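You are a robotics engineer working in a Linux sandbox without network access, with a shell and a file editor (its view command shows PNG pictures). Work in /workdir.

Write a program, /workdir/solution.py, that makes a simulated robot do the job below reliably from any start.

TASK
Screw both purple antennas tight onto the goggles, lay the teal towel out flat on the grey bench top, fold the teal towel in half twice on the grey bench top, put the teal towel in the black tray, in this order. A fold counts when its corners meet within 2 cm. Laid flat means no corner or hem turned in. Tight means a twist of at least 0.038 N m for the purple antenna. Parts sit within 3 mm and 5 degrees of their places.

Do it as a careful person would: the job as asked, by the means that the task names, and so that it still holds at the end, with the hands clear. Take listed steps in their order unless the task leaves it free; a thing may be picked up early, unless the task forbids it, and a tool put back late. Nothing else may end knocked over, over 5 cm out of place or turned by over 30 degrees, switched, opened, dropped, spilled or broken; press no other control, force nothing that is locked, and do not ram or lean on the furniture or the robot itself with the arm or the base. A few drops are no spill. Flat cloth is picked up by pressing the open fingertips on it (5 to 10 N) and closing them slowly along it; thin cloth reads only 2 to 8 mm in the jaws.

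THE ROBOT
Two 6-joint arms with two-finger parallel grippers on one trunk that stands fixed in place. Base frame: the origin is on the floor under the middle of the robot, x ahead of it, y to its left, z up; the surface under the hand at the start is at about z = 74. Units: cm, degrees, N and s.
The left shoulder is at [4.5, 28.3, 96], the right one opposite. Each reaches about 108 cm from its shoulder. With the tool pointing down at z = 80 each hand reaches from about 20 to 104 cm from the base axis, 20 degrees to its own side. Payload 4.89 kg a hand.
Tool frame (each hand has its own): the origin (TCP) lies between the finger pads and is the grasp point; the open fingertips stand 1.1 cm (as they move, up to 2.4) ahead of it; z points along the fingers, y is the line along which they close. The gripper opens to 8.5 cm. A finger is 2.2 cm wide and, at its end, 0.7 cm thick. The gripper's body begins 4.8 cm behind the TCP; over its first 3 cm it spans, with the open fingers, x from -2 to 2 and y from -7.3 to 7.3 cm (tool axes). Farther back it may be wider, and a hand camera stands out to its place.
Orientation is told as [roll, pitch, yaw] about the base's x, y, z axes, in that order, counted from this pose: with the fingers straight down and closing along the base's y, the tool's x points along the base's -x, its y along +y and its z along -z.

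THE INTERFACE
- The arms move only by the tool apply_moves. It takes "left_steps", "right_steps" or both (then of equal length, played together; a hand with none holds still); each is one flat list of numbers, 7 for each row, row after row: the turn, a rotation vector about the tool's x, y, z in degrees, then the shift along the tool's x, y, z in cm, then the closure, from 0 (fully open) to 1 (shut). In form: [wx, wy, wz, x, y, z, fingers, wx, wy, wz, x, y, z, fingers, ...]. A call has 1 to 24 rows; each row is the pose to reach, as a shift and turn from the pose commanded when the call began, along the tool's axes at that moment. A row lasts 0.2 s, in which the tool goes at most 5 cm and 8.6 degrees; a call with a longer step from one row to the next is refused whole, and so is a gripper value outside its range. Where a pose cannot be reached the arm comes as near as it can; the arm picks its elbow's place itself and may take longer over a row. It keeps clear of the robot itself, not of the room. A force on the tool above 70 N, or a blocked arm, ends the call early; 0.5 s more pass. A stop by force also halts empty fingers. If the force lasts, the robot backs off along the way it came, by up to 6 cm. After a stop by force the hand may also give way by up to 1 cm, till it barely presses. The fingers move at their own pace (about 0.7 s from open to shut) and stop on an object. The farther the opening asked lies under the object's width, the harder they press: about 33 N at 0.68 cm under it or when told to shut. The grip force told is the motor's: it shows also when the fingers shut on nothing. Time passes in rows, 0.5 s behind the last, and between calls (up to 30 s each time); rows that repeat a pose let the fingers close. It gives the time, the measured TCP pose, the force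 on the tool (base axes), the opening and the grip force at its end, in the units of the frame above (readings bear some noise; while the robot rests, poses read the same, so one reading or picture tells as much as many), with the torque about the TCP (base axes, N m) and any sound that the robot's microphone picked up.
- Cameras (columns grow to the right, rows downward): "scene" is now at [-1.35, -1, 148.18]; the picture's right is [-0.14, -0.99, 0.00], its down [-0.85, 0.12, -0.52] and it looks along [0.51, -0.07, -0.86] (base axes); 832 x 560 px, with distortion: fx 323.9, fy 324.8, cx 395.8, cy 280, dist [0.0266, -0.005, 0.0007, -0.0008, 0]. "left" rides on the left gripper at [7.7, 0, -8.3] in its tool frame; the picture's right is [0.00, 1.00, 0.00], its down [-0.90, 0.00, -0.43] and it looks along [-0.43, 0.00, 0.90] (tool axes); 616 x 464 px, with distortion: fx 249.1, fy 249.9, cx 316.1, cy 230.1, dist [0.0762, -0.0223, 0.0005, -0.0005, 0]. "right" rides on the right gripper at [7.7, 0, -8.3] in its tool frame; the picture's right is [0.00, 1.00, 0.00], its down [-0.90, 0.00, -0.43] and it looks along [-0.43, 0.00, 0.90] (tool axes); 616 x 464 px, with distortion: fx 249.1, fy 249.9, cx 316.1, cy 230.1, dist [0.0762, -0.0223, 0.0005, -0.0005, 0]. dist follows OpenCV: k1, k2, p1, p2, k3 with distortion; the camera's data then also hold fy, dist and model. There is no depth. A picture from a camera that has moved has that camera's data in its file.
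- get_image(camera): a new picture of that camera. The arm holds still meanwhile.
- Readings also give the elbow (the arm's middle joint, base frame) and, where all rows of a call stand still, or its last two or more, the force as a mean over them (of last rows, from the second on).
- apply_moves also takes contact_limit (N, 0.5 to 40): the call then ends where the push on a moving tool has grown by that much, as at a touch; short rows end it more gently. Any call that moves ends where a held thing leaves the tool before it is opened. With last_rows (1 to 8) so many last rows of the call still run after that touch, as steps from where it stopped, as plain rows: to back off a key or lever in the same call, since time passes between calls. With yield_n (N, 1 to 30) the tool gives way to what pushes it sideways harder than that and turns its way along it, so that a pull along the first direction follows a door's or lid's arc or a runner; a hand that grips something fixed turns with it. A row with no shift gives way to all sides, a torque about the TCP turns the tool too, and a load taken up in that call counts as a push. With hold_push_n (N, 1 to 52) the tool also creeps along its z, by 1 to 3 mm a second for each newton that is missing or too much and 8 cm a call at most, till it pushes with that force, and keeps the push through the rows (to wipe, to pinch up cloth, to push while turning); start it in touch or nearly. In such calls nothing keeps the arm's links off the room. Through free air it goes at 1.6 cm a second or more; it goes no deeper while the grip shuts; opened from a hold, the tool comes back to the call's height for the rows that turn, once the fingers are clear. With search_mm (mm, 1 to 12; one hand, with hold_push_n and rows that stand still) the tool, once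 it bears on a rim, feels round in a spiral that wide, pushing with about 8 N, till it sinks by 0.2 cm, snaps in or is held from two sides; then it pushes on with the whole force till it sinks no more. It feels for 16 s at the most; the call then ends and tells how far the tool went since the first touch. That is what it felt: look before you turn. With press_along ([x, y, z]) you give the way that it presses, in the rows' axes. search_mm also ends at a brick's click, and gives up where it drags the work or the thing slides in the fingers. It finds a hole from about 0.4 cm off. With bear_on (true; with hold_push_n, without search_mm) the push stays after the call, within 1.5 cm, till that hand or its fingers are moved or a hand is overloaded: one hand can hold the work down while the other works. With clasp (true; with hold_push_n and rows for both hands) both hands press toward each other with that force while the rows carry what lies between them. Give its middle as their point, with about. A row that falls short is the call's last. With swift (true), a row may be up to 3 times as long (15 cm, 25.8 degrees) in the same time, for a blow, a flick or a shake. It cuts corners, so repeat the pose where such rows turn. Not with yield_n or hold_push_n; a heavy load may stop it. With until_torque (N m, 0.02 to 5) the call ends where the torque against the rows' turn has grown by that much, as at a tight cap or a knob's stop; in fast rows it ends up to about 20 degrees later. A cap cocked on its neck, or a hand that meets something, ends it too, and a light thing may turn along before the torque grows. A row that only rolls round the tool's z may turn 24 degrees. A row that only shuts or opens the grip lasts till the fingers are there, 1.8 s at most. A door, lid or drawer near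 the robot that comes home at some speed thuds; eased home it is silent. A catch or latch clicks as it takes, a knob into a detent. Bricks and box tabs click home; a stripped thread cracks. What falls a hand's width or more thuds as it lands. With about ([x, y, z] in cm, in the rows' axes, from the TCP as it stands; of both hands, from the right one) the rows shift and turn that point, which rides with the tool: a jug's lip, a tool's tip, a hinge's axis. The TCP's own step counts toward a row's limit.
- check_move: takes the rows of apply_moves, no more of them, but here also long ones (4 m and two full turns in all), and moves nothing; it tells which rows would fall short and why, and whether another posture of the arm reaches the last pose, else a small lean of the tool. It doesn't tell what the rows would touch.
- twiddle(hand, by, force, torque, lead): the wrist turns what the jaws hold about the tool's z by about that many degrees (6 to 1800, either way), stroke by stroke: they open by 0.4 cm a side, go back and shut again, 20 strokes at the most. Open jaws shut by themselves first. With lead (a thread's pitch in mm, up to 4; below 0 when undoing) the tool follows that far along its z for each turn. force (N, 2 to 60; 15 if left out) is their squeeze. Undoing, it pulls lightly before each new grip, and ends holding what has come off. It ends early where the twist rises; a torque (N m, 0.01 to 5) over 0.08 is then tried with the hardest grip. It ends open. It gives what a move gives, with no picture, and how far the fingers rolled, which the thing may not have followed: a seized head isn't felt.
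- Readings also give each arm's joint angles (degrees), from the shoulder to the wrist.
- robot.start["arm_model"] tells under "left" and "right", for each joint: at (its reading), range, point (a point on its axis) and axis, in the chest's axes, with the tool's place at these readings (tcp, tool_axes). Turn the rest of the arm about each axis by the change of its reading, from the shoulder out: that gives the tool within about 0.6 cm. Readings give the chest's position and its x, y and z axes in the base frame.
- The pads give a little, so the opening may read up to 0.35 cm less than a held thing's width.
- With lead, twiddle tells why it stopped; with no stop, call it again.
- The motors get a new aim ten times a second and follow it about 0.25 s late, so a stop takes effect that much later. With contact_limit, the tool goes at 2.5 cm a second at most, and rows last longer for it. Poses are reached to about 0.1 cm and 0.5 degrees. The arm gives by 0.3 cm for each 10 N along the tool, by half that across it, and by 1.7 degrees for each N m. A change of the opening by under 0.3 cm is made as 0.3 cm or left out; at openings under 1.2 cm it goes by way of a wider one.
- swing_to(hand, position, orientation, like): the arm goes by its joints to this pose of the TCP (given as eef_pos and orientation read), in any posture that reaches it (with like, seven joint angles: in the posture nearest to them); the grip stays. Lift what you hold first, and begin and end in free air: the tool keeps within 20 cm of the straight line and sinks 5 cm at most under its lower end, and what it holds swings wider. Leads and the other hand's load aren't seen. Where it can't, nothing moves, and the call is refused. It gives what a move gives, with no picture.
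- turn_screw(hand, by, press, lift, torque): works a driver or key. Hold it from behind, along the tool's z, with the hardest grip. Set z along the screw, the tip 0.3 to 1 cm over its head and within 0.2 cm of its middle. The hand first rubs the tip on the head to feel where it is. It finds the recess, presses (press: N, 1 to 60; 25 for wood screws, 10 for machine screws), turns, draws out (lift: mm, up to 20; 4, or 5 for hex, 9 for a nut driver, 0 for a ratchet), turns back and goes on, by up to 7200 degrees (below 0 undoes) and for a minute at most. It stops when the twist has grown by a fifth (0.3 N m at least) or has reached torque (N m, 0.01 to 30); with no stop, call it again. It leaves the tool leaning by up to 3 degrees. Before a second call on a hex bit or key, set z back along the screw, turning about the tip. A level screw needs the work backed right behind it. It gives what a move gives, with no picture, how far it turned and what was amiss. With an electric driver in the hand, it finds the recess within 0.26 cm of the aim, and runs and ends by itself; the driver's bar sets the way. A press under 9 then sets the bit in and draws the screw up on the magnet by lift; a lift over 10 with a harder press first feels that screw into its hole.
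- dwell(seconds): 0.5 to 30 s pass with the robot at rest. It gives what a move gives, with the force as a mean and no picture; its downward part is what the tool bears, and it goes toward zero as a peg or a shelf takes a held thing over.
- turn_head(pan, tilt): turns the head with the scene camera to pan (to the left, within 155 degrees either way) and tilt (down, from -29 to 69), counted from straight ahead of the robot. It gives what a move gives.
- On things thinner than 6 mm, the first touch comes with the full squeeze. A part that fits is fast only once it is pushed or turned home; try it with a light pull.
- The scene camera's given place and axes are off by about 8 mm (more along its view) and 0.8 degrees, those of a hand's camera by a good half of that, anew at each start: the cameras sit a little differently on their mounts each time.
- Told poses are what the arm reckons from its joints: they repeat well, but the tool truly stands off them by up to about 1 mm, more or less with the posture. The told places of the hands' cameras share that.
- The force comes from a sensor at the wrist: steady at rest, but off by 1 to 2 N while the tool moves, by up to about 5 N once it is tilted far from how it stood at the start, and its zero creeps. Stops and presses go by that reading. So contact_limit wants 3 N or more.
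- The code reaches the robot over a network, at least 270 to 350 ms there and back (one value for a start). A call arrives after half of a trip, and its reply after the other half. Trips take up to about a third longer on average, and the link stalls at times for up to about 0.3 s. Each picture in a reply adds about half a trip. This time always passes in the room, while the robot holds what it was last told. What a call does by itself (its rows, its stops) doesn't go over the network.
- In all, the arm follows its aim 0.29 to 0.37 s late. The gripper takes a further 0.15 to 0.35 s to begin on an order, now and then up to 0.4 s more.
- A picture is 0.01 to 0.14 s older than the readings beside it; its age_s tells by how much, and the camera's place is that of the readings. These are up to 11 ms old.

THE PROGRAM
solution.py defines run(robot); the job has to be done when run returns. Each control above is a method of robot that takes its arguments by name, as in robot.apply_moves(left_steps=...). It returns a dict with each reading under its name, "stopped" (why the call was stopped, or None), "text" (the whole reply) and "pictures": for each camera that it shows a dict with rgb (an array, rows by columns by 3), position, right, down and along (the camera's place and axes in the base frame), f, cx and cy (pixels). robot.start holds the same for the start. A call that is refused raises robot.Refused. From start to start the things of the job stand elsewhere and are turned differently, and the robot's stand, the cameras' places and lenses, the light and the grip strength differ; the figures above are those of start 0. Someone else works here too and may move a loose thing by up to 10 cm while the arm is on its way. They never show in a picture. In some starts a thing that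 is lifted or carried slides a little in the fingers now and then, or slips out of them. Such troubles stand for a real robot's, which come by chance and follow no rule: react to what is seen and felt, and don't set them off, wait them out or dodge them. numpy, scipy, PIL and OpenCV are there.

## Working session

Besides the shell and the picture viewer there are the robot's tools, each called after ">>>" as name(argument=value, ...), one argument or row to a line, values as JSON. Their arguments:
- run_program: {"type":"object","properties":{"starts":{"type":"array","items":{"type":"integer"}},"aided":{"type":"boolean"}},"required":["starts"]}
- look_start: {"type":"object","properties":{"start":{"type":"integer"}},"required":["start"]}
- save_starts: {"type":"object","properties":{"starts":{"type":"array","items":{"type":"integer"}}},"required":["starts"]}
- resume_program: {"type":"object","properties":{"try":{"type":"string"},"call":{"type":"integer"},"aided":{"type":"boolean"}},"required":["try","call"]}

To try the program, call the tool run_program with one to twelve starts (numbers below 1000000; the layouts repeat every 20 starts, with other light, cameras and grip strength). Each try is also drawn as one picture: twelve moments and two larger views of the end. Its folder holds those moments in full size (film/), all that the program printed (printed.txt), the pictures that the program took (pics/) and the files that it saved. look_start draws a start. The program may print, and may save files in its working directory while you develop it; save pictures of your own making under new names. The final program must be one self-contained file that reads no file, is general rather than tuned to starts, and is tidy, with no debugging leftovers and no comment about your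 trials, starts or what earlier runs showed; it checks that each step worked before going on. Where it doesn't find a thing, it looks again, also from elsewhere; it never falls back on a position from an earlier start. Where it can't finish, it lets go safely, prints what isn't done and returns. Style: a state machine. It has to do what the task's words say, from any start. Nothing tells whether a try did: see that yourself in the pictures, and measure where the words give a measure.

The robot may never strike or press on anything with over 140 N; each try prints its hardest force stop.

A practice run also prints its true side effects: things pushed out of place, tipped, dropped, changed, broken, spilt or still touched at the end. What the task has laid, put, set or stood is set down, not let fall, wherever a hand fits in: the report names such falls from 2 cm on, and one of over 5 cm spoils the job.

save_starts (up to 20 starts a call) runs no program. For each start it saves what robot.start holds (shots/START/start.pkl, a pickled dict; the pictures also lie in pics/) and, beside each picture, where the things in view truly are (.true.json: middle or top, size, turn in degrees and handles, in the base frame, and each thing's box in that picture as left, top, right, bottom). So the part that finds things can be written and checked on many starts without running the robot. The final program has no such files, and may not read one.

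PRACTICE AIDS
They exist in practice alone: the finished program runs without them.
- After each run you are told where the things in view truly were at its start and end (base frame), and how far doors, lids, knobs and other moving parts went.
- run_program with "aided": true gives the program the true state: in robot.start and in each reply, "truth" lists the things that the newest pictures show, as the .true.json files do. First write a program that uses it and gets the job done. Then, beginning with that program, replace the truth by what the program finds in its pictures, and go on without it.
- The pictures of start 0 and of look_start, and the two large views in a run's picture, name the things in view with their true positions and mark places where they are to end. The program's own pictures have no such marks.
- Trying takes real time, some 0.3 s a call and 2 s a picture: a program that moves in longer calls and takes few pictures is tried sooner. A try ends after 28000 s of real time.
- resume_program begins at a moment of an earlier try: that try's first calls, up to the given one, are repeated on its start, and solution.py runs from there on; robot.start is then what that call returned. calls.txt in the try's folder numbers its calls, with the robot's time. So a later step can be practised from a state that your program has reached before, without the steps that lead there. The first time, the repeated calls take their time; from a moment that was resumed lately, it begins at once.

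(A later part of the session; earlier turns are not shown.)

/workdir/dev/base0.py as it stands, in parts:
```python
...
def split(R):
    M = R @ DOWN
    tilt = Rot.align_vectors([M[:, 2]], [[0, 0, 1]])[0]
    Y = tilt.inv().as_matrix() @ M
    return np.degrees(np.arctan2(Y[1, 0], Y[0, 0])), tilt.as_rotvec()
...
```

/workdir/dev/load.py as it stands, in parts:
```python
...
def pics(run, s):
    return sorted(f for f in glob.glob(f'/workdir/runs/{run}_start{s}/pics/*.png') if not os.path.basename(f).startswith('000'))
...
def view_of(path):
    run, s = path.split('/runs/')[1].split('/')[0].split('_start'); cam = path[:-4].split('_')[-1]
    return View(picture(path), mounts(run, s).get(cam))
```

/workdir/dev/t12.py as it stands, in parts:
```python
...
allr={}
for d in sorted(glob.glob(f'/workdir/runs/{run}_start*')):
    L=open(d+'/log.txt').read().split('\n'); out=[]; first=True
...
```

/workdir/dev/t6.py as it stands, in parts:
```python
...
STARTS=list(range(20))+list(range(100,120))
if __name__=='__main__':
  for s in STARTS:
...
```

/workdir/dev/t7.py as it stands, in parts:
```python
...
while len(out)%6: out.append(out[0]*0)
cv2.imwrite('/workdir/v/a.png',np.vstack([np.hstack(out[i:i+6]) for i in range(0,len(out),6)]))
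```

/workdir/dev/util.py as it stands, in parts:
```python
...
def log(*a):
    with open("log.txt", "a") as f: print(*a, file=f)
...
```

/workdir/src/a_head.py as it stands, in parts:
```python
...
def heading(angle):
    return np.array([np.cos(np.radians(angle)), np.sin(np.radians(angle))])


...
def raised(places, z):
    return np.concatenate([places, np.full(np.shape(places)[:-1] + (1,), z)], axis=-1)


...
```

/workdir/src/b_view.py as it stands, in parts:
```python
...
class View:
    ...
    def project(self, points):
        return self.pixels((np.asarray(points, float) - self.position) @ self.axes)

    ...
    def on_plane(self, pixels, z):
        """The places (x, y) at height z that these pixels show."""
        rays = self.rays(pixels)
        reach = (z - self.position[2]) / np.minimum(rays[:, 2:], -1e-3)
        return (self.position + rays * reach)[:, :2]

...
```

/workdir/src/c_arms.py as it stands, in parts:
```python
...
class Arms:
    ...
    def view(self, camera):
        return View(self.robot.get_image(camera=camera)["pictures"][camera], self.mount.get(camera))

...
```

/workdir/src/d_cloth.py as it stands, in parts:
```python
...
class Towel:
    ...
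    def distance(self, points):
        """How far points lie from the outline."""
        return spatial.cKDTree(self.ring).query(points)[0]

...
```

```bash
cd /workdir; for d in $(ls -d runs/069_start* | sort -V); do echo "== $d"; grep -E '^(BEFORE|R |END|POST|  patF|BROKEN)' $d/log.txt | cut -c1-95 | sed 's/(0\.[0-9]*,.*//'; done
```

```text
== runs/069_start0
BEFORE C(-0.5 -0.4 0.3) D(0.1 0.3 0.7) B(-0.3 -0.4 1.2) A(-1.5 0.3 2.5) max 1.6 
R False {}
END C(0.4 2.0 0.3) D(1.0 2.6 1.0) B(1.0 2.7 1.8) A(-0.2 2.6 3.4) max 1.2 
  patF 4.7 0
POST C(0.5 2.0 0.3) D(1.0 2.8 0.6) B(1.1 2.8 1.2) A(-0.0 2.8 2.4) max 1.1 
BEFORE C(-0.8 -0.9 0.3) D(-0.2 -0.2 0.6) B(-0.1 -0.2 1.2) A(-1.2 -0.0 2.4) max 1.1 
== runs/069_start1
BEFORE C(-1.9 0.0 0.3) D(-1.2 0.7 0.5) B(-0.5 -0.1 0.8) A(-0.5 0.6 2.4) max 1.5 
R False {'shift': -1.8}
END C(-3.4 -0.7 0.6) D(-2.5 -0.5 1.4) B(-1.3 -0.8 2.8) A(-1.1 -0.2 4.1) max 2.4 
  patF 4.0 1
POST C(-5.1 -1.8 0.3) D(-4.1 -1.4 0.3) B(-2.6 -1.5 0.3) A(-2.5 -1.3 1.3) max 2.6 
BROKEN
== runs/069_start2
== runs/069_start3
BEFORE C(-1.6 0.3 0.3) D(-1.4 0.3 0.8) B(-0.3 -0.5 1.1) A(-1.0 0.3 2.2) max 1.4 
R False {'high': 3.5, 'fast': 1}
END C(-0.0 2.3 0.3) D(-0.2 2.1 0.8) B(0.5 0.6 0.9) A(0.3 0.7 1.7) max 1.8 
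  patF 5.8 1
POST C(0.2 2.5 0.3) D(0.1 2.2 0.8) B(0.8 0.6 1.0) A(0.6 0.6 1.8) max 2.0 
BEFORE C(-1.0 1.3 0.3) D(-1.1 1.0 0.8) B(-0.4 -0.6 1.0) A(-0.6 -0.6 1.8) max 2.0 
R True {'shift': -1.5, 'yaw': -15}
END C(-1.6 0.2 0.7) D(-1.5 0.0 1.7) B(-0.5 -1.5 2.4) A(-0.9 -1.5 3.8) max 2.0 
  patF 6.1 1
POST C(-1.3 0.0 0.7) D(-1.6 -1.0 0.9) B(-0.7 -2.4 1.2) A(-1.0 -2.5 2.2) max 2.5 
== runs/069_start4
== runs/069_start5
BEFORE C(-1.9 0.5 0.3) D(-1.1 0.6 0.6) B(-1.0 0.5 2.0) A(-0.1 -0.2 1.2) max 1.9 
R False {'shift': -1.5, 'yaw': -15}
END C(-2.3 0.7 0.3) D(-1.2 1.1 0.3) B(-1.4 -0.4 3.4) A(-0.3 0.0 1.6) max 2.1 
  patF 4.5 1
POST C(-2.1 1.0 0.3) D(-1.0 1.1 0.3) B(-0.1 0.8 2.0) A(0.1 0.4 1.1) max 2.3 
BEFORE C(-2.4 0.2 0.3) D(-1.3 0.4 0.3) B(-0.4 0.2 2.0) A(-0.1 -0.2 1.1) max 2.3 
R True {'shift': -1.8}
END C(-1.3 0.4 0.7) D(-0.6 -0.2 1.0) B(-0.8 -1.1 3.2) A(-0.5 -1.0 2.0) max 1.6 
  patF 6.2 1
POST C(-1.4 0.2 0.7) D(-0.5 -0.5 1.1) B(-0.6 -1.1 2.4) A(-0.3 -1.1 1.7) max 1.7 
== runs/069_start6
BEFORE C(-1.2 0.3 0.3) D(-0.2 0.8 1.0) B(-0.7 -0.7 1.1) A(-0.1 0.2 2.9) max 1.6 
R False {'shift': -1.8}
END C(-1.7 -0.0 0.3) D(-1.2 -0.0 0.7) B(-1.0 -0.2 1.4) A(-0.5 0.2 2.0) max 1.2 
  patF 3.3 0
POST C(-1.6 0.1 0.3) D(-1.0 -0.0 0.8) B(-0.9 -0.2 1.3) A(-0.4 0.2 1.7) max 1.2 
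BROKEN
== runs/069_start7
BEFORE C(-1.3 -0.4 0.4) D(-0.8 -0.1 0.9) B(-0.3 -0.5 1.5) A(-0.7 -0.1 2.1) max 1.0 
R False {'shift': 1.5}
END C(1.3 3.2 0.3) D(1.5 2.9 1.0) B(2.2 3.0 1.5) A(2.0 3.4 2.6) max 0.9 
  patF 3.8 1
POST C(1.7 4.0 0.3) D(2.0 3.6 1.0) B(2.7 3.8 1.6) A(2.4 3.9 2.5) max 1.0 
BEFORE C(-1.8 -0.2 0.3) D(-1.6 -0.7 1.0) B(-0.9 -0.7 1.6) A(-1.2 -0.5 2.5) max 1.0 
R False {'shift': -1.5, 'yaw': 15}
END C(-3.7 -0.0 0.3) D(-2.2 -0.5 1.1) B(-1.2 -0.5 1.6) A(-1.6 -0.5 2.4) max 2.5 
  patF 6.7 1
POST C(-4.5 -0.3 0.3) D(-2.9 -0.6 0.3) B(-1.8 -0.7 0.4) A(-2.4 -0.7 1.4) max 2.7 
BROKEN
== runs/069_start8
BEFORE C(-2.0 -0.2 0.4) D(-1.2 0.2 1.0) B(-0.2 -0.0 1.6) A(-1.9 0.6 2.2) max 1.8 
R False {'high': 3.5, 'fast': 1}
END C(0.9 2.9 0.3) D(0.1 1.5 0.7) B(1.5 1.9 0.7) A(0.2 2.7 2.3) max 1.6 
  patF 5.7 0
POST C(0.9 2.9 0.3) D(-0.0 1.4 0.5) B(1.6 2.0 0.4) A(0.3 2.6 1.9) max 1.7 
BEFORE C(-0.6 0.9 0.3) D(-1.6 -0.4 0.5) B(0.0 -0.0 0.4) A(-1.2 0.7 1.9) max 1.7 
R False {'shift': -1.5, 'yaw': -15}
END C(-2.5 0.6 0.3) D(-2.0 0.3 2.0) B(-1.7 0.6 7.3) A(-3.0 1.3 8.5) max 1.5 
  patF 5.0 0
POST C(-2.6 0.4 0.3) D(-2.1 -0.1 0.8) B(-0.2 0.3 0.3) A(-0.9 0.7 1.7) max 2.4 
BEFORE C(-2.1 -0.2 0.3) D(-1.5 -0.6 0.8) B(0.3 -0.0 0.3) A(-0.4 0.3 1.7) max 2.4 
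R True {'shift': -1.8}
END C(-3.5 0.4 0.8) D(-2.4 0.4 2.2) B(-1.1 -0.8 1.9) A(-1.1 -0.7 3.9) max 2.7 
  patF 4.7 0
POST C(-3.4 -0.1 0.8) D(-2.5 -0.6 1.3) B(-0.9 -1.3 1.1) A(-1.2 -1.0 2.3) max 2.8 
== runs/069_start10
BEFORE C(-0.9 -0.4 0.4) D(-0.3 0.1 0.9) B(0.0 -0.3 1.5) A(-0.6 -0.0 2.3) max 0.9 
R False {'shift': -1.5, 'yaw': -15}
END C(0.1 1.7 0.3) D(-0.1 0.7 0.8) B(0.4 1.0 1.2) A(-1.0 1.2 6.9) max 1.4 
  patF 4.7 0
POST C(0.3 1.7 0.3) D(0.0 0.5 0.6) B(0.6 0.6 1.1) A(0.3 0.5 1.7) max 1.2 
BEFORE C(-0.4 0.7 0.3) D(-0.8 -0.5 0.6) B(-0.2 -0.4 1.1) A(-0.5 -0.5 1.7) max 1.2 
R False {'shift': -1.8}
END C(-1.6 -0.0 0.3) D(-1.6 -0.7 0.7) B(-0.8 -0.7 1.1) A(-0.9 -0.6 1.8) max 1.1 
  patF 5.7 0
POST C(-1.5 -0.1 0.3) D(-1.5 -0.9 0.7) B(-0.7 -0.9 1.1) A(-0.9 -1.1 1.7) max 1.2 
BROKEN
== runs/069_start11
BEFORE C(-0.8 -0.3 0.3) D(-0.1 0.0 1.0) B(-0.3 -0.6 1.5) A(-1.6 0.3 2.1) max 1.5 
R False {}
END C(-0.5 2.3 0.3) D(-0.6 1.3 1.6) B(-0.5 0.8 3.1) A(-0.9 1.3 4.1) max 1.5 
  patF 6.0 1
POST C(-0.3 3.0 0.3) D(-0.1 2.2 0.7) B(-0.1 1.6 1.1) A(-0.5 2.1 1.9) max 1.4 
BEFORE C(-0.5 0.7 0.3) D(-0.4 -0.1 0.7) B(-0.4 -0.7 1.1) A(-0.8 -0.2 1.9) max 1.4 
R False {'shift': 1.5}
END C(-0.4 1.5 0.3) D(1.5 2.5 1.3) B(1.5 2.1 1.7) A(1.3 2.1 2.7) max 2.1 
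  patF 6.5 1
POST C(-0.2 1.7 0.4) D(1.8 3.0 0.4) B(1.9 2.6 0.8) A(1.8 2.6 1.6) max 2.4 
BEFORE C(-2.0 -1.1 0.4) D(0.0 0.2 0.4) B(0.1 -0.2 0.8) A(0.0 -0.2 1.6) max 2.4 
R True {'shift': -1.5, 'yaw': 15}
END C(-1.7 0.4 0.7) D(0.2 0.4 1.8) B(0.3 0.0 2.3) A(0.4 -0.2 3.7) max 2.2 
  patF 6.7 1
POST C(-1.7 0.2 0.7) D(0.3 0.7 0.7) B(0.4 -0.4 1.2) A(0.3 -0.6 1.9) max 2.2 
== runs/069_start13
BEFORE C(-1.3 -0.2 0.4) D(-0.7 0.2 0.7) B(-0.0 -0.0 1.5) A(-0.7 0.6 2.1) max 1.3 
R False {'high': 3.5, 'fast': 1}
END C(1.7 4.1 0.3) D(1.4 2.5 0.3) B(2.1 2.6 1.1) A(1.4 2.3 1.7) max 1.8 
  patF 5.0 1
POST C(2.1 4.6 0.3) D(1.8 2.8 0.3) B(2.6 3.1 0.8) A(1.8 2.5 1.3) max 2.1 
BEFORE C(-0.6 1.3 0.3) D(-1.0 -0.5 0.3) B(-0.2 -0.2 0.8) A(-1.0 -0.8 1.3) max 2.1 
R True {'shift': -1.5, 'yaw': -15}
END C(0.6 4.0 1.2) D(-0.3 0.3 2.1) B(-1.0 0.2 6.0) A(-1.8 -0.4 6.3) max 4.9 
  patF 7.2 1
POST C(1.2 5.6 1.2) D(0.6 1.2 0.7) B(1.3 1.3 1.3) A(0.5 0.9 1.7) max 4.8 
```

```bash
cd /workdir; grep -A32 -m1 'STATE fold_once' runs/069_start4/log.txt | cut -c1-200; echo; grep -B6 -A4 'STOP' runs/069_start6/log.txt | cut -c1-330; echo; grep -B3 -A2 'STOP' runs/069_start0/log.txt | cut -c1-400; grep -E 'drawn|NADIR' runs/069_start0/log.txt | cut -c1-80; grep -h -E '^(STOWED|SHIFTED|END|R )' runs/069_start11/log.txt runs/069_start7/log.txt | cut -c1-90
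```

```text
STATE fold_once t 181
  press ['0.00 3.4', '0.00 7.2']
  press ['-0.16 6.2', '0.03 7.0']
STOP stopped in row 12 (left hand): the held thing left the tool; the commanded pose is now the measured one 
PQ left 0 1 ang 90 w 0.00 along 1.3 lat -0.4 z -2.2 t 199.3
PQ right 0 1 ang 90 w 0.39 along -0.9 lat -0.1 z -1.1 t 199.3
  press ['0.00 9.2']
PQ left 1 1 ang 90 w 0.32 along -2.0 lat 0.0 z -2.3 t 216.0
TAUT 40.2 -> 40.1 [0.2 1.4] [0.32, 0.39]
UNDER Ln(12.7 21.5 7.7) Lf(5.9 19.0 1.0) Rn(13.5 -20.7 8.9) Rf(11.7 -24.1 0.6) m45.6 (0.55, 83.1)
SETBACK the towel is not in the fingers t 230.3 [43.67, 35.67, 77.14] [0.2, -0.2, -39.3] F [0.4, -0.1, 1.9] w 0.00 gf 22.6  t 230.3 [48.51, -4.16, 77.07] [-0.1, -0.2, 51.9] F [1.1, 0.0, 2.3] w 0.37 gf
STATE recover t 230
STOP stopped in row 3 (left hand): the held thing left the tool; the commanded pose is now the measured one 
STATE inspect t 244
LOOK [54.5 15.1] ([[55.8, -6.0, 75.6], [49.0, -7.3, 74.5], [42.6, 34.4, 75.0], [41.7, 30.6, 74.6]], 0.55, 76.7)
SEEN 0 [42.8 19.1 42.7 13.8] stray 1.3 cut [0.9 0.3 0.9 0.1] creased 16.8 area 702 [1.0, 1.0]
STATE spread t 246

STATE inspect t 72
LOOK [40.3 27.2] ([[31.3, 1.1, 75.2], [54.0, 18.5, 74.3], [36.3, 52.8, 75.3], [27.1, 26.1, 74.4]], 0.49, 77.1)
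SEEN 0 [21.4 27.6 37.5 33.1] stray 9.9 cut [7.  0.  0.3 0.1] creased 19.7 area 615 []
STATE spread t 78
  press ['0.00 0.7']
  press ['-0.19 5.5']
STOP stopped in row 14 (left hand): the force on the tool passed its limit at 70 N (the readings are from after the stop); the commanded pose is  t: 90.8 | left_eef_pos: [28.43, 26.75, 76.72] | left_orientation: [0.1, 15.1, 23.4] | left_ft_force: [-0.8, 0.0, 2.1] | left_torque: [0.01, -0.1, 0.01] | left_gripper_width: 0.45 | lef
PQ left 0 2 ang 97 w 0.45 along -0.9 lat 0.0 z -2.4 t 94.1
TAIL [47.4 14.7] 98 83 len 51.1 ([[50.4, 34.3, 74.3], [47.3, 14.5, 74.3], [53.5, 47.7, 74.3], [64.3, 62.9, 75.9]], 0.6, 77.8)
  press ['0.00 2.7']
  press ['-0.19 7.7']

STATE fold_once t 165
  press ['0.00 1.7', '0.00 3.6']
  press ['-0.24 8.6', '-0.14 5.3']
STOP stopped in row 10 (left hand): the force on the tool passed its limit at 70 N (the readings are from after the stop); the commanded pose is  t: 178.9 | left_eef_pos: [37.91, 50.21, 76.39] | left_orientation: [-0.3, 0.0, -45.1] | left_ft_force: [3.3, 1.1, 3.7] | left_torque: [0.07, 0.05, -0.03] | left_gripper_width: 0.36 | left_grasp_force: 3.8 | left_joint angles: [-38.4, 10.5, 0.0, 150.9, 16
PQ left 0 1 ang 90 w 0.36 along -0.2 lat -0.0 z -2.2 t 182.1
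PQ right 0 1 ang 90 w 0.43 along -0.4 lat -0.0 z -1.5 t 182.1
--
LOOK [51.9 27.1] ([[46.3, 38.2, 75.2], [46.3, 37.1, 76.4], [45.5, 37.6, 74.3], [46.3, 38.1, 74.6]], 0.23, 78.1)
NADIR bench left [46.47, 38.29] -56 t 310.1 [[46.3, 38.2, 75.2], [46.3, 37.1, 76.4], [45.5, 37.6, 74.3], [46.3, 38.1, 74.6]]
BEFORE C(-0.8 -0.9 0.3) D(-0.2 -0.2 0.6) B(-0.1 -0.2 1.2) A(-1.2 -0.0 2.4) max 1.1 (0.23, 78.1) F 1.1
STOP the arm fell short t: 317.1 | left_eef_pos: [42.23, 50.55, 104.19] | left_orientation: [-1.4, 0.3, 0.8] | left_ft_force: [8.6, 18.1, 0.9] | left_torque: [-0.76, 0.39, 0.37] | left_gripper_width: 8.23 | left_grasp_force: 0.2 | left_joint angles: [-35.0, -18.4, 0.0, 119.8, 100.4, 89.1, -34.3] | left_elbow: [-4.6, 33.69, 136.31] | right_eef_pos: [46.26, 38.31, 97.88] | right_orientation: [12.1, 
SETBACK a move was stopped: the arm fell short t 317.1 [42.23, 50.55, 104.19] [-1.4, 0.3, 0.8] F [8.6, 18.1, 0.9] w 8.23 gf 0.2  t 317.1 [46.26, 38.31, 97.88] [12.1, 4.8, -52.4] F [-8.1, -18.7, -1.6] w 8.52 gf 0.2  [([56.8, -22.8, 74.8], 45.0, 87), ([51.7, -28.4, 74.8], 152.0, 87), ([31.5, -10.3, 76.6], 123.0, 0)] ([[46.3, 38.2, 75.2], [46.3, 37.1, 76.4], [45.5, 37.6, 74.3], [46.3, 38.1, 74.6]], 0
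STATE recover t 317
STATE check_tray t 325
STOP the arm fell short t: 329.7 | left_eef_pos: [41.88, 49.49, 103.83] | left_orientation: [1.3, -0.2, -0.8] | left_ft_force: [-0.3, -0.3, -0.3] | left_torque: [0.05, -0.05, 0.0] | left_gripper_width: 8.47 | left_grasp_force: 0.1 | left_joint angles: [-32.6, -19.9, 0.0, 121.8, 102.8, 91.0, -33.3] | left_elbow: [-5.81, 33.63, 136.0] | right_eef_pos: [34.93, -40.06, 111.31] | right_orientation: [-2
SETBACK a move was stopped: the arm fell short t 329.7 [41.88, 49.49, 103.83] [1.3, -0.2, -0.8] F [-0.3, -0.3, -0.3] w 8.47 gf 0.1  t 329.7 [34.93, -40.06, 111.31] [-2.8, 1.5, -2.7] F [0.0, 0.7, -0.2] w 8.52 gf 0.1  [] ([[46.3, 38.2, 75.2], [46.3, 37.1, 76.4], [45.5, 37.6, 74.3], [46.3, 38.1, 74.6]], 0.23, 78.1)
STATE recover t 330
   drawn 23 [-0.5  0.9] [44.3 29.9]
NADIR bench left [44.0, 30.04] -44 t 252.0 [[43.6, 29.7, 75.2], [44.3, 28.6, 76.
NADIR end right [43.49, 37.15] -46 t 295.6 [[46.2, 38.1, 75.7], [46.2, 36.9, 77.
NADIR bench left [46.47, 38.29] -56 t 310.1 [[46.3, 38.2, 75.2], [46.3, 37.1, 76
STOWED C(-2.2 0.6 0.2) D(-0.5 0.7 2.4) B(-1.1 0.4 4.3) A(-1.7 1.0 5.7) max 1.7 (0.2, 80.0)
R False {}
END C(-0.5 2.3 0.3) D(-0.6 1.3 1.6) B(-0.5 0.8 3.1) A(-0.9 1.3 4.1) max 1.5 (0.22, 78.8) F
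STOWED C(-0.9 0.7 0.5) D(0.1 0.6 3.3) B(-0.5 0.1 3.7) A(-0.8 -0.0 5.5) max 1.1 (0.2, 80.4)
SHIFTED C(0.2 1.7 0.4) D(1.1 1.7 3.2) B(0.6 1.1 3.6) A(0.3 1.1 5.4) max 1.0 (0.2, 80.3) F 
R False {'shift': 1.5}
END C(-0.4 1.5 0.3) D(1.5 2.5 1.3) B(1.5 2.1 1.7) A(1.3 2.1 2.7) max 2.1 (0.23, 78.7) F 0.
STOWED C(-1.5 1.2 0.7) D(-0.3 -0.1 2.3) B(-0.5 -0.2 3.2) A(0.1 -0.1 5.4) max 2.1 (0.21, 80
SHIFTED C(-2.5 0.1 0.7) D(-2.2 -1.5 2.2) B(-2.3 -1.6 3.2) A(-1.6 -1.6 5.3) max 1.9 (0.21, 
R True {'shift': -1.5, 'yaw': 15}
END C(-1.7 0.4 0.7) D(0.2 0.4 1.8) B(0.3 0.0 2.3) A(0.4 -0.2 3.7) max 2.2 (0.23, 79.2) F 1
STOWED C(-0.9 0.3 0.4) D(-0.4 0.8 2.2) B(0.1 0.7 2.9) A(-0.8 0.9 4.7) max 1.1 (0.22, 79.7)
SHIFTED C(0.1 1.4 0.3) D(0.6 1.8 2.1) B(1.1 1.7 2.8) A(0.2 1.9 4.6) max 1.0 (0.22, 79.7) F
R False {'shift': 1.5}
END C(1.3 3.2 0.3) D(1.5 2.9 1.0) B(2.2 3.0 1.5) A(2.0 3.4 2.6) max 0.9 (0.25, 78.0) F 0.8
STOWED C(-1.0 1.1 0.6) D(-0.5 0.2 2.8) B(-0.5 0.2 4.5) A(-0.7 0.3 5.6) max 1.0 (0.19, 80.3
SHIFTED C(-2.5 -0.3 0.7) D(-2.3 -1.2 2.7) B(-2.5 -1.4 4.3) A(-2.5 -1.2 5.6) max 1.1 (0.2, 
R False {'shift': -1.5, 'yaw': 15}
END C(-3.7 -0.0 0.3) D(-2.2 -0.5 1.1) B(-1.2 -0.5 1.6) A(-1.6 -0.5 2.4) max 2.5 (0.22, 78.
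```

```bash
cd /workdir; python3 - <<'E'
import glob,re
for d in sorted(glob.glob('runs/068_start*'))+sorted(glob.glob('runs/069_start*')):
    L=open(d+'/log.txt').read().splitlines(); st='';o={'left':[],'right':[]}
    for l in L:
        if l.startswith('STATE'): st=l.split()[1]
        if l.startswith('PQ') :
            p=l.split()
            if p[3]=='1' and p[2]=='0' and 80<float(p[5])<105: o[p[1]].append(('F' if st=='fold_once' else '')+p[9]+'/'+p[13])
    print(d[5:],[l.split(' ',2)[2][:40] for l in L if l.startswith('mount')]); print('     L',' '.join(o['left']),'   R',' '.join(o['right']))
E
sed -n 95,159p src/b_view.py
```

```text
068_start100 ['[-0.01 -0.09 -0.21  0.08  0.05  0.06] 0.', '[-0.08  0.44 -0.31  0.05 -0.06 -0.04] 0.']
     L -0.1/-2.2 F-0.1/-2.2    R -0.2/-0.6 -0.1/-2.2 0.9/-0.5 F-1.0/-0.5
068_start101 ['[ 0.06  0.31  0.24  0.05 -0.01 -0.24] 0.', '[-0.01  0.08  0.05  0.03  0.09 -0.05] 0.']
     L 0.1/-1.9 F-0.1/-1.9    R -1.4/-2.1 -0.2/-2.1 F-0.1/-2.1
068_start102 ['[-0.28  0.04  0.33  0.07  0.06  0.1 ] 0.', '[-0.44 -0.   -0.68  0.11 -0.01 -0.1 ] 0.']
     L F-0.4/-1.8    R -1.3/-0.9 -0.3/-2.1 F-0.2/-2.1
068_start103 ['[ 0.37  0.41  0.74  0.04 -0.02  0.14] 0.', '[0.01 0.3  0.01 0.04 0.04 0.11] 0.566666']
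     L -0.2/-2.2 -0.0/-1.0 F-0.1/-2.1    R F-0.2/-2.2
068_start104 ['[-0.06  0.27  0.61  0.03  0.04 -0.05] 0.', '[-0.29 -0.05  0.14  0.08  0.04 -0.17] 0.']
     L -0.1/-2.1 -0.1/-2.2 F-0.2/-2.3 -0.3/-1.6 0.3/-5.8 -0.1/-1.0 F-0.1/-2.2    R -1.1/-2.1 -0.4/-1.5 F-1.1/-0.8 -0.1/-2.2 -0.2/-2.2 F-0.3/-1.6
068_start105 ['[ 0.18  0.04  0.36  0.1  -0.02  0.47] 0.', '[ 0.79  0.32 -0.23  0.05  0.07  0.71] 0.']
     L 0.4/0.3 F-0.1/-2.2    R -0.3/-2.2 0.0/-0.7 0.0/-2.2 -0.1/-2.1 F-0.2/-1.6
068_start106 ['[-0.04  0.41  0.66  0.01  0.02 -0.04] 0.', '[-0.17  0.97 -0.41  0.02  0.01 -0.36] 0.']
     L 0.9/-0.4 F-0.1/-2.1    R -0.2/-2.1 F-0.2/-1.4
068_start107 ['[ 0.03  0.17 -0.67  0.09 -0.01  0.15] 0.', '[-0.48  0.21 -0.19  0.09  0.03  0.15] 0.']
     L F1.7/-1.7 8.7/-2.0 0.5/0.1 F0.3/-2.1    R -1.5/-2.2 -0.4/-2.2 F-0.2/-2.2 5.4/-4.9 -0.2/-1.4 -0.3/-2.2 F-0.5/-1.5
068_start108 ['[ 0.01  0.83 -0.48  0.01 -0.03  0.25] 0.', '[-0.25  0.54  0.64  0.03 -0.06 -0.21] 0.']
     L F-0.2/-1.7 0.0/-0.7 0.1/0.1 F-0.1/-2.2    R -0.2/-2.2 F-0.1/-2.2 -1.0/-2.2 -0.2/-2.2 -0.1/-2.2 F-0.1/-2.1
068_start109 ['[-0.05 -0.39  0.24  0.09  0.08  0.38] 0.', '[ 0.04  0.27 -0.03  0.07  0.   -0.4 ] 0.']
     L F-0.4/-1.8    R -0.3/-2.1 F-0.0/-1.2
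068_start110 ['[0.47 0.07 0.17 0.08 0.13 0.72] 0.566666', '[-0.01  0.23  0.26  0.05 -0.03 -0.06] 0.']
     L F-0.4/-1.3    R -0.5/-2.2 -0.2/-2.1 F-0.1/-2.2
068_start111 ['[ 0.23  0.1   0.67  0.04 -0.01 -0.13] 0.', '[-0.17  0.03  1.14  0.02 -0.01 -0.05] 0.']
     L -0.1/-2.1 -0.1/-2.1 F1.4/-2.2    R -1.3/-2.0 F-1.1/-1.1
069_start0 ['[-0.14  0.11  0.94  0.02  0.06  0.15] 0.', '[-0.05 -0.38 -0.66  0.07 -0.06 -0.36] 0.']
     L 0.3/-0.7 F-0.2/-2.2    R -1.2/-2.2 -0.1/-2.2 -0.2/-2.2 F-0.4/-1.5
069_start1 ['[-0.02  0.5   0.49  0.01 -0.05 -0.04] 0.', '[-0.04  0.36  1.11  0.02  0.04 -0.07] 0.']
     L 0.7/-0.2 F-0.1/-2.1    R -0.7/-0.5 -1.1/-1.3 -1.1/-1.1 F-0.2/-1.3
069_start10 ['[ 0.7   0.04 -1.21  0.11  0.07  0.3 ] 0.', '[-0.08  0.17  0.4   0.06 -0.   -0.11] 0.']
     L F-0.4/-1.8    R -1.7/-1.8 -0.2/-2.2 F-0.1/-2.2
069_start11 ['[-0.08  0.07  1.47  0.02 -0.01 -0.12] 0.', '[-0.02  0.61  0.92 -0.    0.02  0.25] 0.']
     L F-0.4/-1.8    R -1.9/-2.2 1.8/-1.5 F-0.2/-2.1
069_start13 ['[-0.06  0.24 -0.05  0.04  0.05  0.17] 0.', '[-0.71  0.54 -0.27  0.06  0.07  0.17] 0.']
     L -0.3/-1.8 F-0.2/-2.2    R -1.6/-2.2 -0.1/-2.2 -0.5/-2.3 F-0.2/-2.2
069_start2 ['[-0.09 -0.26 -0.98  0.13  0.01  0.04] 0.', '[ 0.02  0.04  0.46  0.06 -0.01 -0.18] 0.']
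     L F0.5/-2.3    R -0.5/-0.7 -1.1/-2.1 -0.4/-1.7 F0.4/-4.5
069_start3 ['[ 0.17  0.42  0.27  0.04 -0.05 -0.04] 0.', '[ 0.17  0.42 -0.07  0.05 -0.07 -0.17] 0.']
     L -0.1/-0.8 0.3/-5.8 F-0.2/-4.8    R -0.9/-0.9 F-1.1/-0.9
069_start4 ['[-0.17 -0.32  0.5   0.08 -0.02 -0.21] 0.', '[ 0.25 -0.    0.04  0.07  0.05  0.03] 0.']
     L -0.2/-2.1 -0.2/-2.0 F1.3/-2.2    R -1.3/-2.2 -1.0/-2.1 F-0.9/-1.1
069_start5 ['[ 0.55  0.2  -0.18  0.05  0.   -0.15] 0.', '[ 0.39  0.23  0.53  0.04 -0.02 -0.02] 0.']
     L 0.2/-2.1 0.1/-2.1 F-0.1/-2.1    R -1.2/-2.2 -0.4/-2.1 F-0.1/-2.2
069_start6 ['[0.3  0.57 0.6  0.01 0.07 0.99] 0.616666', '[ 0.22 -0.08  0.23  0.08  0.01 -0.01] 0.']
     L 0.1/-0.9 -0.1/-2.1 F-0.4/-2.2    R -0.1/-2.1 -0.2/-2.2 F-0.5/-1.1
069_start7 ['[-0.42  0.2  -0.47  0.08 -0.06 -0.59] 0.', '[-0.06 -0.05  0.72  0.06 -0.09 -0.43] 0.']
     L F-0.5/-1.7    R -1.7/-2.0 -0.4/-2.2 F-0.1/-2.1
069_start8 ['[-0.67  0.46 -0.07  0.06 -0.11 -0.52] 0.', '[ 0.41  0.46 -0.04  0.03 -0.02  0.01] 0.']
     L F-0.2/-1.5    R -0.3/-2.0 F-0.1/-2.1
    ticks = np.arange(-half, half + cell / 2, cell)
    return middle + np.stack(np.meshgrid(ticks, ticks, indexing="ij"), axis=-1)


def sightings(views, name):
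    """The points at which the lines of sight to patches of a paint meet, one line from each of two views."""
    points = []
    for spots in itertools.product(*(view.spots(name, 25) for view in views)):
        across = [np.eye(3) - np.outer(*[unit(view.rays(spot)[0])] * 2) for view, spot in zip(views, spots)]
        point = np.linalg.solve(sum(across), sum(part @ view.position for part, view in zip(across, views)))
        if norm(across[0] @ (point - views[0].position)) < 0.6:
            points.append(point)
    return points


def sample(image, pixels):
    """Values of an image between its pixels."""
    return ndimage.map_coordinates(image, [pixels[..., 1], pixels[..., 0]], order=1, mode="nearest")


def pad_outline(opening):
    """Points on the rims of the two open pads, with the way out of the pad, in the tool frame."""
    points, outward = [], []
    for y in (-opening / 2, opening / 2):
        for x in np.linspace(-0.75, 0.75, 10):
            points.append((x, y, TIP_OPEN))
            outward.append((0, 0, 1))
        for z in np.linspace(TIP_OPEN - 3.3, TIP_OPEN - 0.5, 10):
            points += [(-PAD_HALF_WIDTH, y, z), (PAD_HALF_WIDTH, y, z)]
            outward += [(-1, 0, 0), (1, 0, 0)]
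    return np.array(points, float), np.array(outward, float)


def fit_mount(view, tcp, axes, opening):
    """The hand camera's mounting error (shift, turn) from where it sees the pads; also the fit's contrast."""
    points, outward = pad_outline(opening)
    rim = (points @ axes.T + tcp - view.position) @ view.axes
    beyond = rim + 0.01 * outward @ axes.T @ view.axes
    along = view.pixels(rim + 0.01 * np.cross(outward, (0, 1, 0)) @ axes.T @ view.axes) - view.pixels(rim)
    normal = np.stack([-along[:, 1], along[:, 0]], axis=1) / np.linalg.norm(along, axis=1, keepdims=True)
    normal *= np.sign(np.sum(normal * (view.pixels(beyond) - view.pixels(rim)), axis=1))[:, None]

    def contrast(pixels, image, step):
        inside, outside = sample(image, pixels - step * normal), sample(image, pixels + step * normal)
        return (outside - inside) / (outside + inside)

    steps = np.arange(-1.5, 1.51, 0.1)
    shifts = np.stack(np.meshgrid(steps[3:-3], steps[3:-3], steps, indexing="ij"), axis=-1).reshape(-1, 3)
    scores = np.minimum(contrast(view.pixels(rim - shifts[:, None]), view.light, 2.5), 0.3).mean(axis=1)
    mount = np.concatenate([shifts[np.argmax(scores)], np.zeros(3)])

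    def seen(m):
        return view.pixels((rim - m[:3]) @ Rotation.from_rotvec(m[3:], degrees=True).as_matrix())

    offsets = np.arange(-4.0, 4.01, 0.1)
    for _ in range(2):
        probes = seen(mount) + offsets[:, None, None] * normal
        slope = sample(view.light, probes + normal) - sample(view.light, probes - normal)
        edges = probes[np.argmax(slope, axis=0), np.arange(len(rim))]
        mount = optimize.least_squares(
            lambda m: np.concatenate([np.sum((seen(m) - edges) * normal, axis=1) / 0.3, m[3:] / (0.15, 0.15, 0.5)]),
            mount, loss="soft_l1").x
    misfit = np.abs(np.sum((seen(mount) - edges) * normal, axis=1))
    return mount, float(np.mean(misfit < 0.8))
```

```bash
cd /workdir; sed -n 1,94p src/b_view.py; cat dev/load.py
```

```text
# ---------------------------------------------------------------- pictures

# Each paint as a direction in the plane of (log R/G, log B/G), with the spread
# of that direction and the least strength that counts.
PAINTS = {
    "teal": (181.0, 13.0, 0.30),
    "purple": (61.0, 20.0, 0.40),
    "gold": (-77.0, 10.0, 0.38),
    "wood": (-57.0, 11.0, 0.24),
    "orange": (-40.0, 14.0, 0.50),
}


class View:
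    """A picture with its camera; mount corrects the camera's told pose."""

    def __init__(self, picture, mount=None):
        self.rgb = picture["rgb"]
        self.lens = np.array([[picture["f"], 0, picture["cx"]],
                              [0, picture.get("fy", picture["f"]), picture["cy"]], [0, 0, 1.0]])
        self.dist = np.array(picture.get("dist", np.zeros(5)), float)
        told = np.column_stack([picture["right"], picture["down"], picture["along"]])
        self.axes = Rotation.from_matrix(told).as_matrix()
        self.position = np.array(picture["position"], float)
        if mount is not None:
            self.position = self.position + self.axes @ mount[:3]
            self.axes = self.axes @ Rotation.from_rotvec(mount[3:], degrees=True).as_matrix()
        smooth = cv2.GaussianBlur(self.rgb.astype(np.float32), (0, 0), 0.8) + 6.0
        self.light = smooth.mean(axis=2)
        self.chroma = np.log(smooth[..., [0, 2]] / smooth[..., 1:2])
        grey = (np.linalg.norm(self.chroma, axis=2) < 0.25) & (self.light > 55) & (self.light < 235)
        self.grey = 120.0
        if grey.sum() > 2000:
            self.chroma -= np.median(self.chroma[grey], axis=0)
            self.grey = float(np.median(self.light[grey]))

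    def pixels(self, in_camera):
        """Pixels of points given in the camera's own axes."""
        depth = np.maximum(in_camera[..., 2], 1e-3)
        x, y = in_camera[..., 0] / depth, in_camera[..., 1] / depth
        k1, k2, p1, p2, k3 = self.dist
        r2 = np.minimum(x * x + y * y, 3.5)
        gain = 1 + r2 * (k1 + r2 * (k2 + r2 * k3))
        u = x * gain + 2 * p1 * x * y + p2 * (r2 + 2 * x * x)
        v = y * gain + 2 * p2 * x * y + p1 * (r2 + 2 * y * y)
        return np.stack([u, v], axis=-1) * np.diag(self.lens)[:2] + self.lens[:2, 2]

    def project(self, points):
        return self.pixels((np.asarray(points, float) - self.position) @ self.axes)

    def rays(self, pixels):
        flat = cv2.undistortPoints(np.array(pixels, float).reshape(-1, 1, 2), self.lens, self.dist)
        return np.column_stack([flat.reshape(-1, 2), np.ones(len(flat))]) @ self.axes.T

    def on_plane(self, pixels, z):
        """The places (x, y) at height z that these pixels show."""
        rays = self.rays(pixels)
        reach = (z - self.position[2]) / np.minimum(rays[:, 2:], -1e-3)
        return (self.position + rays * reach)[:, :2]

    def paint(self, name):
        direction, spread, least = PAINTS[name]
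        a, b = self.chroma[..., 0], self.chroma[..., 1]
        off = np.abs(wrap(np.degrees(np.arctan2(b, a)) - direction))
        return (off < spread) & (np.hypot(a, b) > least) & (self.light > 0.2 * self.grey)

    def spots(self, name, least=3, last_row=CLEAR_ROWS):
        """The middle pixel of each patch of a paint."""
        mask = cv2.morphologyEx(self.paint(name).astype(np.uint8), cv2.MORPH_CLOSE, np.ones((3, 3), np.uint8))
        contours = cv2.findContours(mask, cv2.RETR_EXTERNAL, cv2.CHAIN_APPROX_SIMPLE)[0]
        moments = [cv2.moments(cv2.convexHull(contour)) for contour in contours]
        middles = [np.array([m["m10"], m["m01"]]) / m["m00"] for m in moments if m["m00"] >= least]
        return [middle for middle in middles if middle[1] < last_row]

    def places(self, name, z):
        """Where the patches of a paint lie if they are at this height."""
        return [self.on_plane(spot, z)[0] for spot in self.spots(name)]

    def look_up(self, image, places, z):
        """The values of an image at places of this height; nan where those are out of sight."""
        pixels = self.project(raised(places, z))
        in_sight = np.all((pixels >= 0) & (pixels < (self.light.shape[1] - 1, CLEAR_ROWS)), axis=-1)
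        return np.where(in_sight, sample(image.astype(np.float32), pixels), np.nan)

    def blackness(self):
        return np.clip((0.62 - self.light / self.grey) / 0.2, 0.0, 1.0) * (np.linalg.norm(self.chroma, axis=2) < 0.3)

    def clutter(self):
        """Where something other than the bare bench shows."""
        return (np.linalg.norm(self.chroma, axis=2) > 0.2) | (self.light < 0.45 * self.grey) | (self.light > 1.45 * self.grey)


def grid(middle, half, cell):
import glob, json, sys, os, pickle
import numpy as np, cv2
from PIL import Image
G = {}
for f in sorted(glob.glob('/workdir/src/[a-y]_*.py')): exec(open(f).read(), G)
G['log'] = print
globals().update({k: v for k, v in G.items() if not k.startswith('__')})
def picture(path):
    d = json.load(open(path[:-4] + '.json')); d = d.get('camera', d) if isinstance(d.get('camera'), dict) else d
    d['rgb'] = np.array(Image.open(path).convert('RGB')); return d
def pics(run, s):
    return sorted(f for f in glob.glob(f'/workdir/runs/{run}_start{s}/pics/*.png') if not os.path.basename(f).startswith('000'))
def mounts(run, s):
    m = {}
    for l in open(f'/workdir/runs/{run}_start{s}/log.txt'):
        if l.startswith('mount'): m[l.split()[1]] = np.array(l.split('[')[1].split(']')[0].split(), float)
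    return m
def view_of(path):
    run, s = path.split('/runs/')[1].split('/')[0].split('_start'); cam = path[:-4].split('_')[-1]
    return View(picture(path), mounts(run, s).get(cam))
```

```bash
cd /workdir; cat > dev/nad.py <<'E'
from load import *
import re
def samples(run):
    out = []
    for d in sorted(glob.glob(f'/workdir/runs/{run}_start*'), key=lambda d: int(d.split('start')[1])):
        s = d.split('start')[1]; P = pics(run, s)
        gets = [float(l.split()[1]) for l in open(d + '/calls.txt') if 'get_image' in l]
        for l in open(d + '/log.txt'):
            if l.startswith('NADIR'):
                m = re.match(r'NADIR (\w+) (\w+) (\[.*?\]) (\S+) t (\S+) (.*)', l)
                k = int(np.argmin(np.abs(np.array(gets) - float(m[5]))))
                out.append((s, m[1], P[k], np.array(eval(m[3])), float(m[4]), np.array(eval(m[6]))))
    return out
def plan(view, tip, yaw, z, half=6.5, cell=0.05):
    t = np.arange(-half, half, cell); u, v = heading(yaw - 45), heading(yaw + 45)
    pl = tip + 1.5 * (u + v) + t[:, None, None] * u + t[None, :, None] * v
    px = view.project(raised(pl, z)).astype(np.float32)
    def topx(p): q = view.on_plane(view.project(p), z)[0] - tip - 1.5 * (u + v) if len(p) == 3 else p - tip - 1.5 * (u + v); return (int((q @ v + half) / cell), int((q @ u + half) / cell))
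    return cv2.remap(view.rgb, px[..., 0], px[..., 1], cv2.INTER_LINEAR)[..., ::-1].copy(), topx
def sheet(ims, cols, out):
    while len(ims) % cols: ims.append(ims[0] * 0)
    cv2.imwrite(out, np.vstack([np.hstack(ims[i:i + cols]) for i in range(0, len(ims), cols)]))
if __name__ == '__main__':
    ims = []
    for s, tag, p, tip, yaw, c in samples(sys.argv[1]):
        v = view_of(p); im, topx = plan(v, tip, yaw, 75.5)
        for q, col in zip(c[np.argsort(c[:, 2])], ((255, 0, 0), (0, 255, 255), (255, 0, 255), (0, 0, 255))): cv2.circle(im, topx(q), 2, col, -1)
        cv2.putText(im, '%s %s %.1f' % (s, tag, spatial.distance.pdist(c[:, :2]).max()), (3, 14), 0, 0.5, (0, 255, 255), 1); ims.append(im)
    print(len(ims)); sheet(ims[:42], 7, '/workdir/v/a.png')
E
cd dev; python3 nad.py 069
```

```text
39
```

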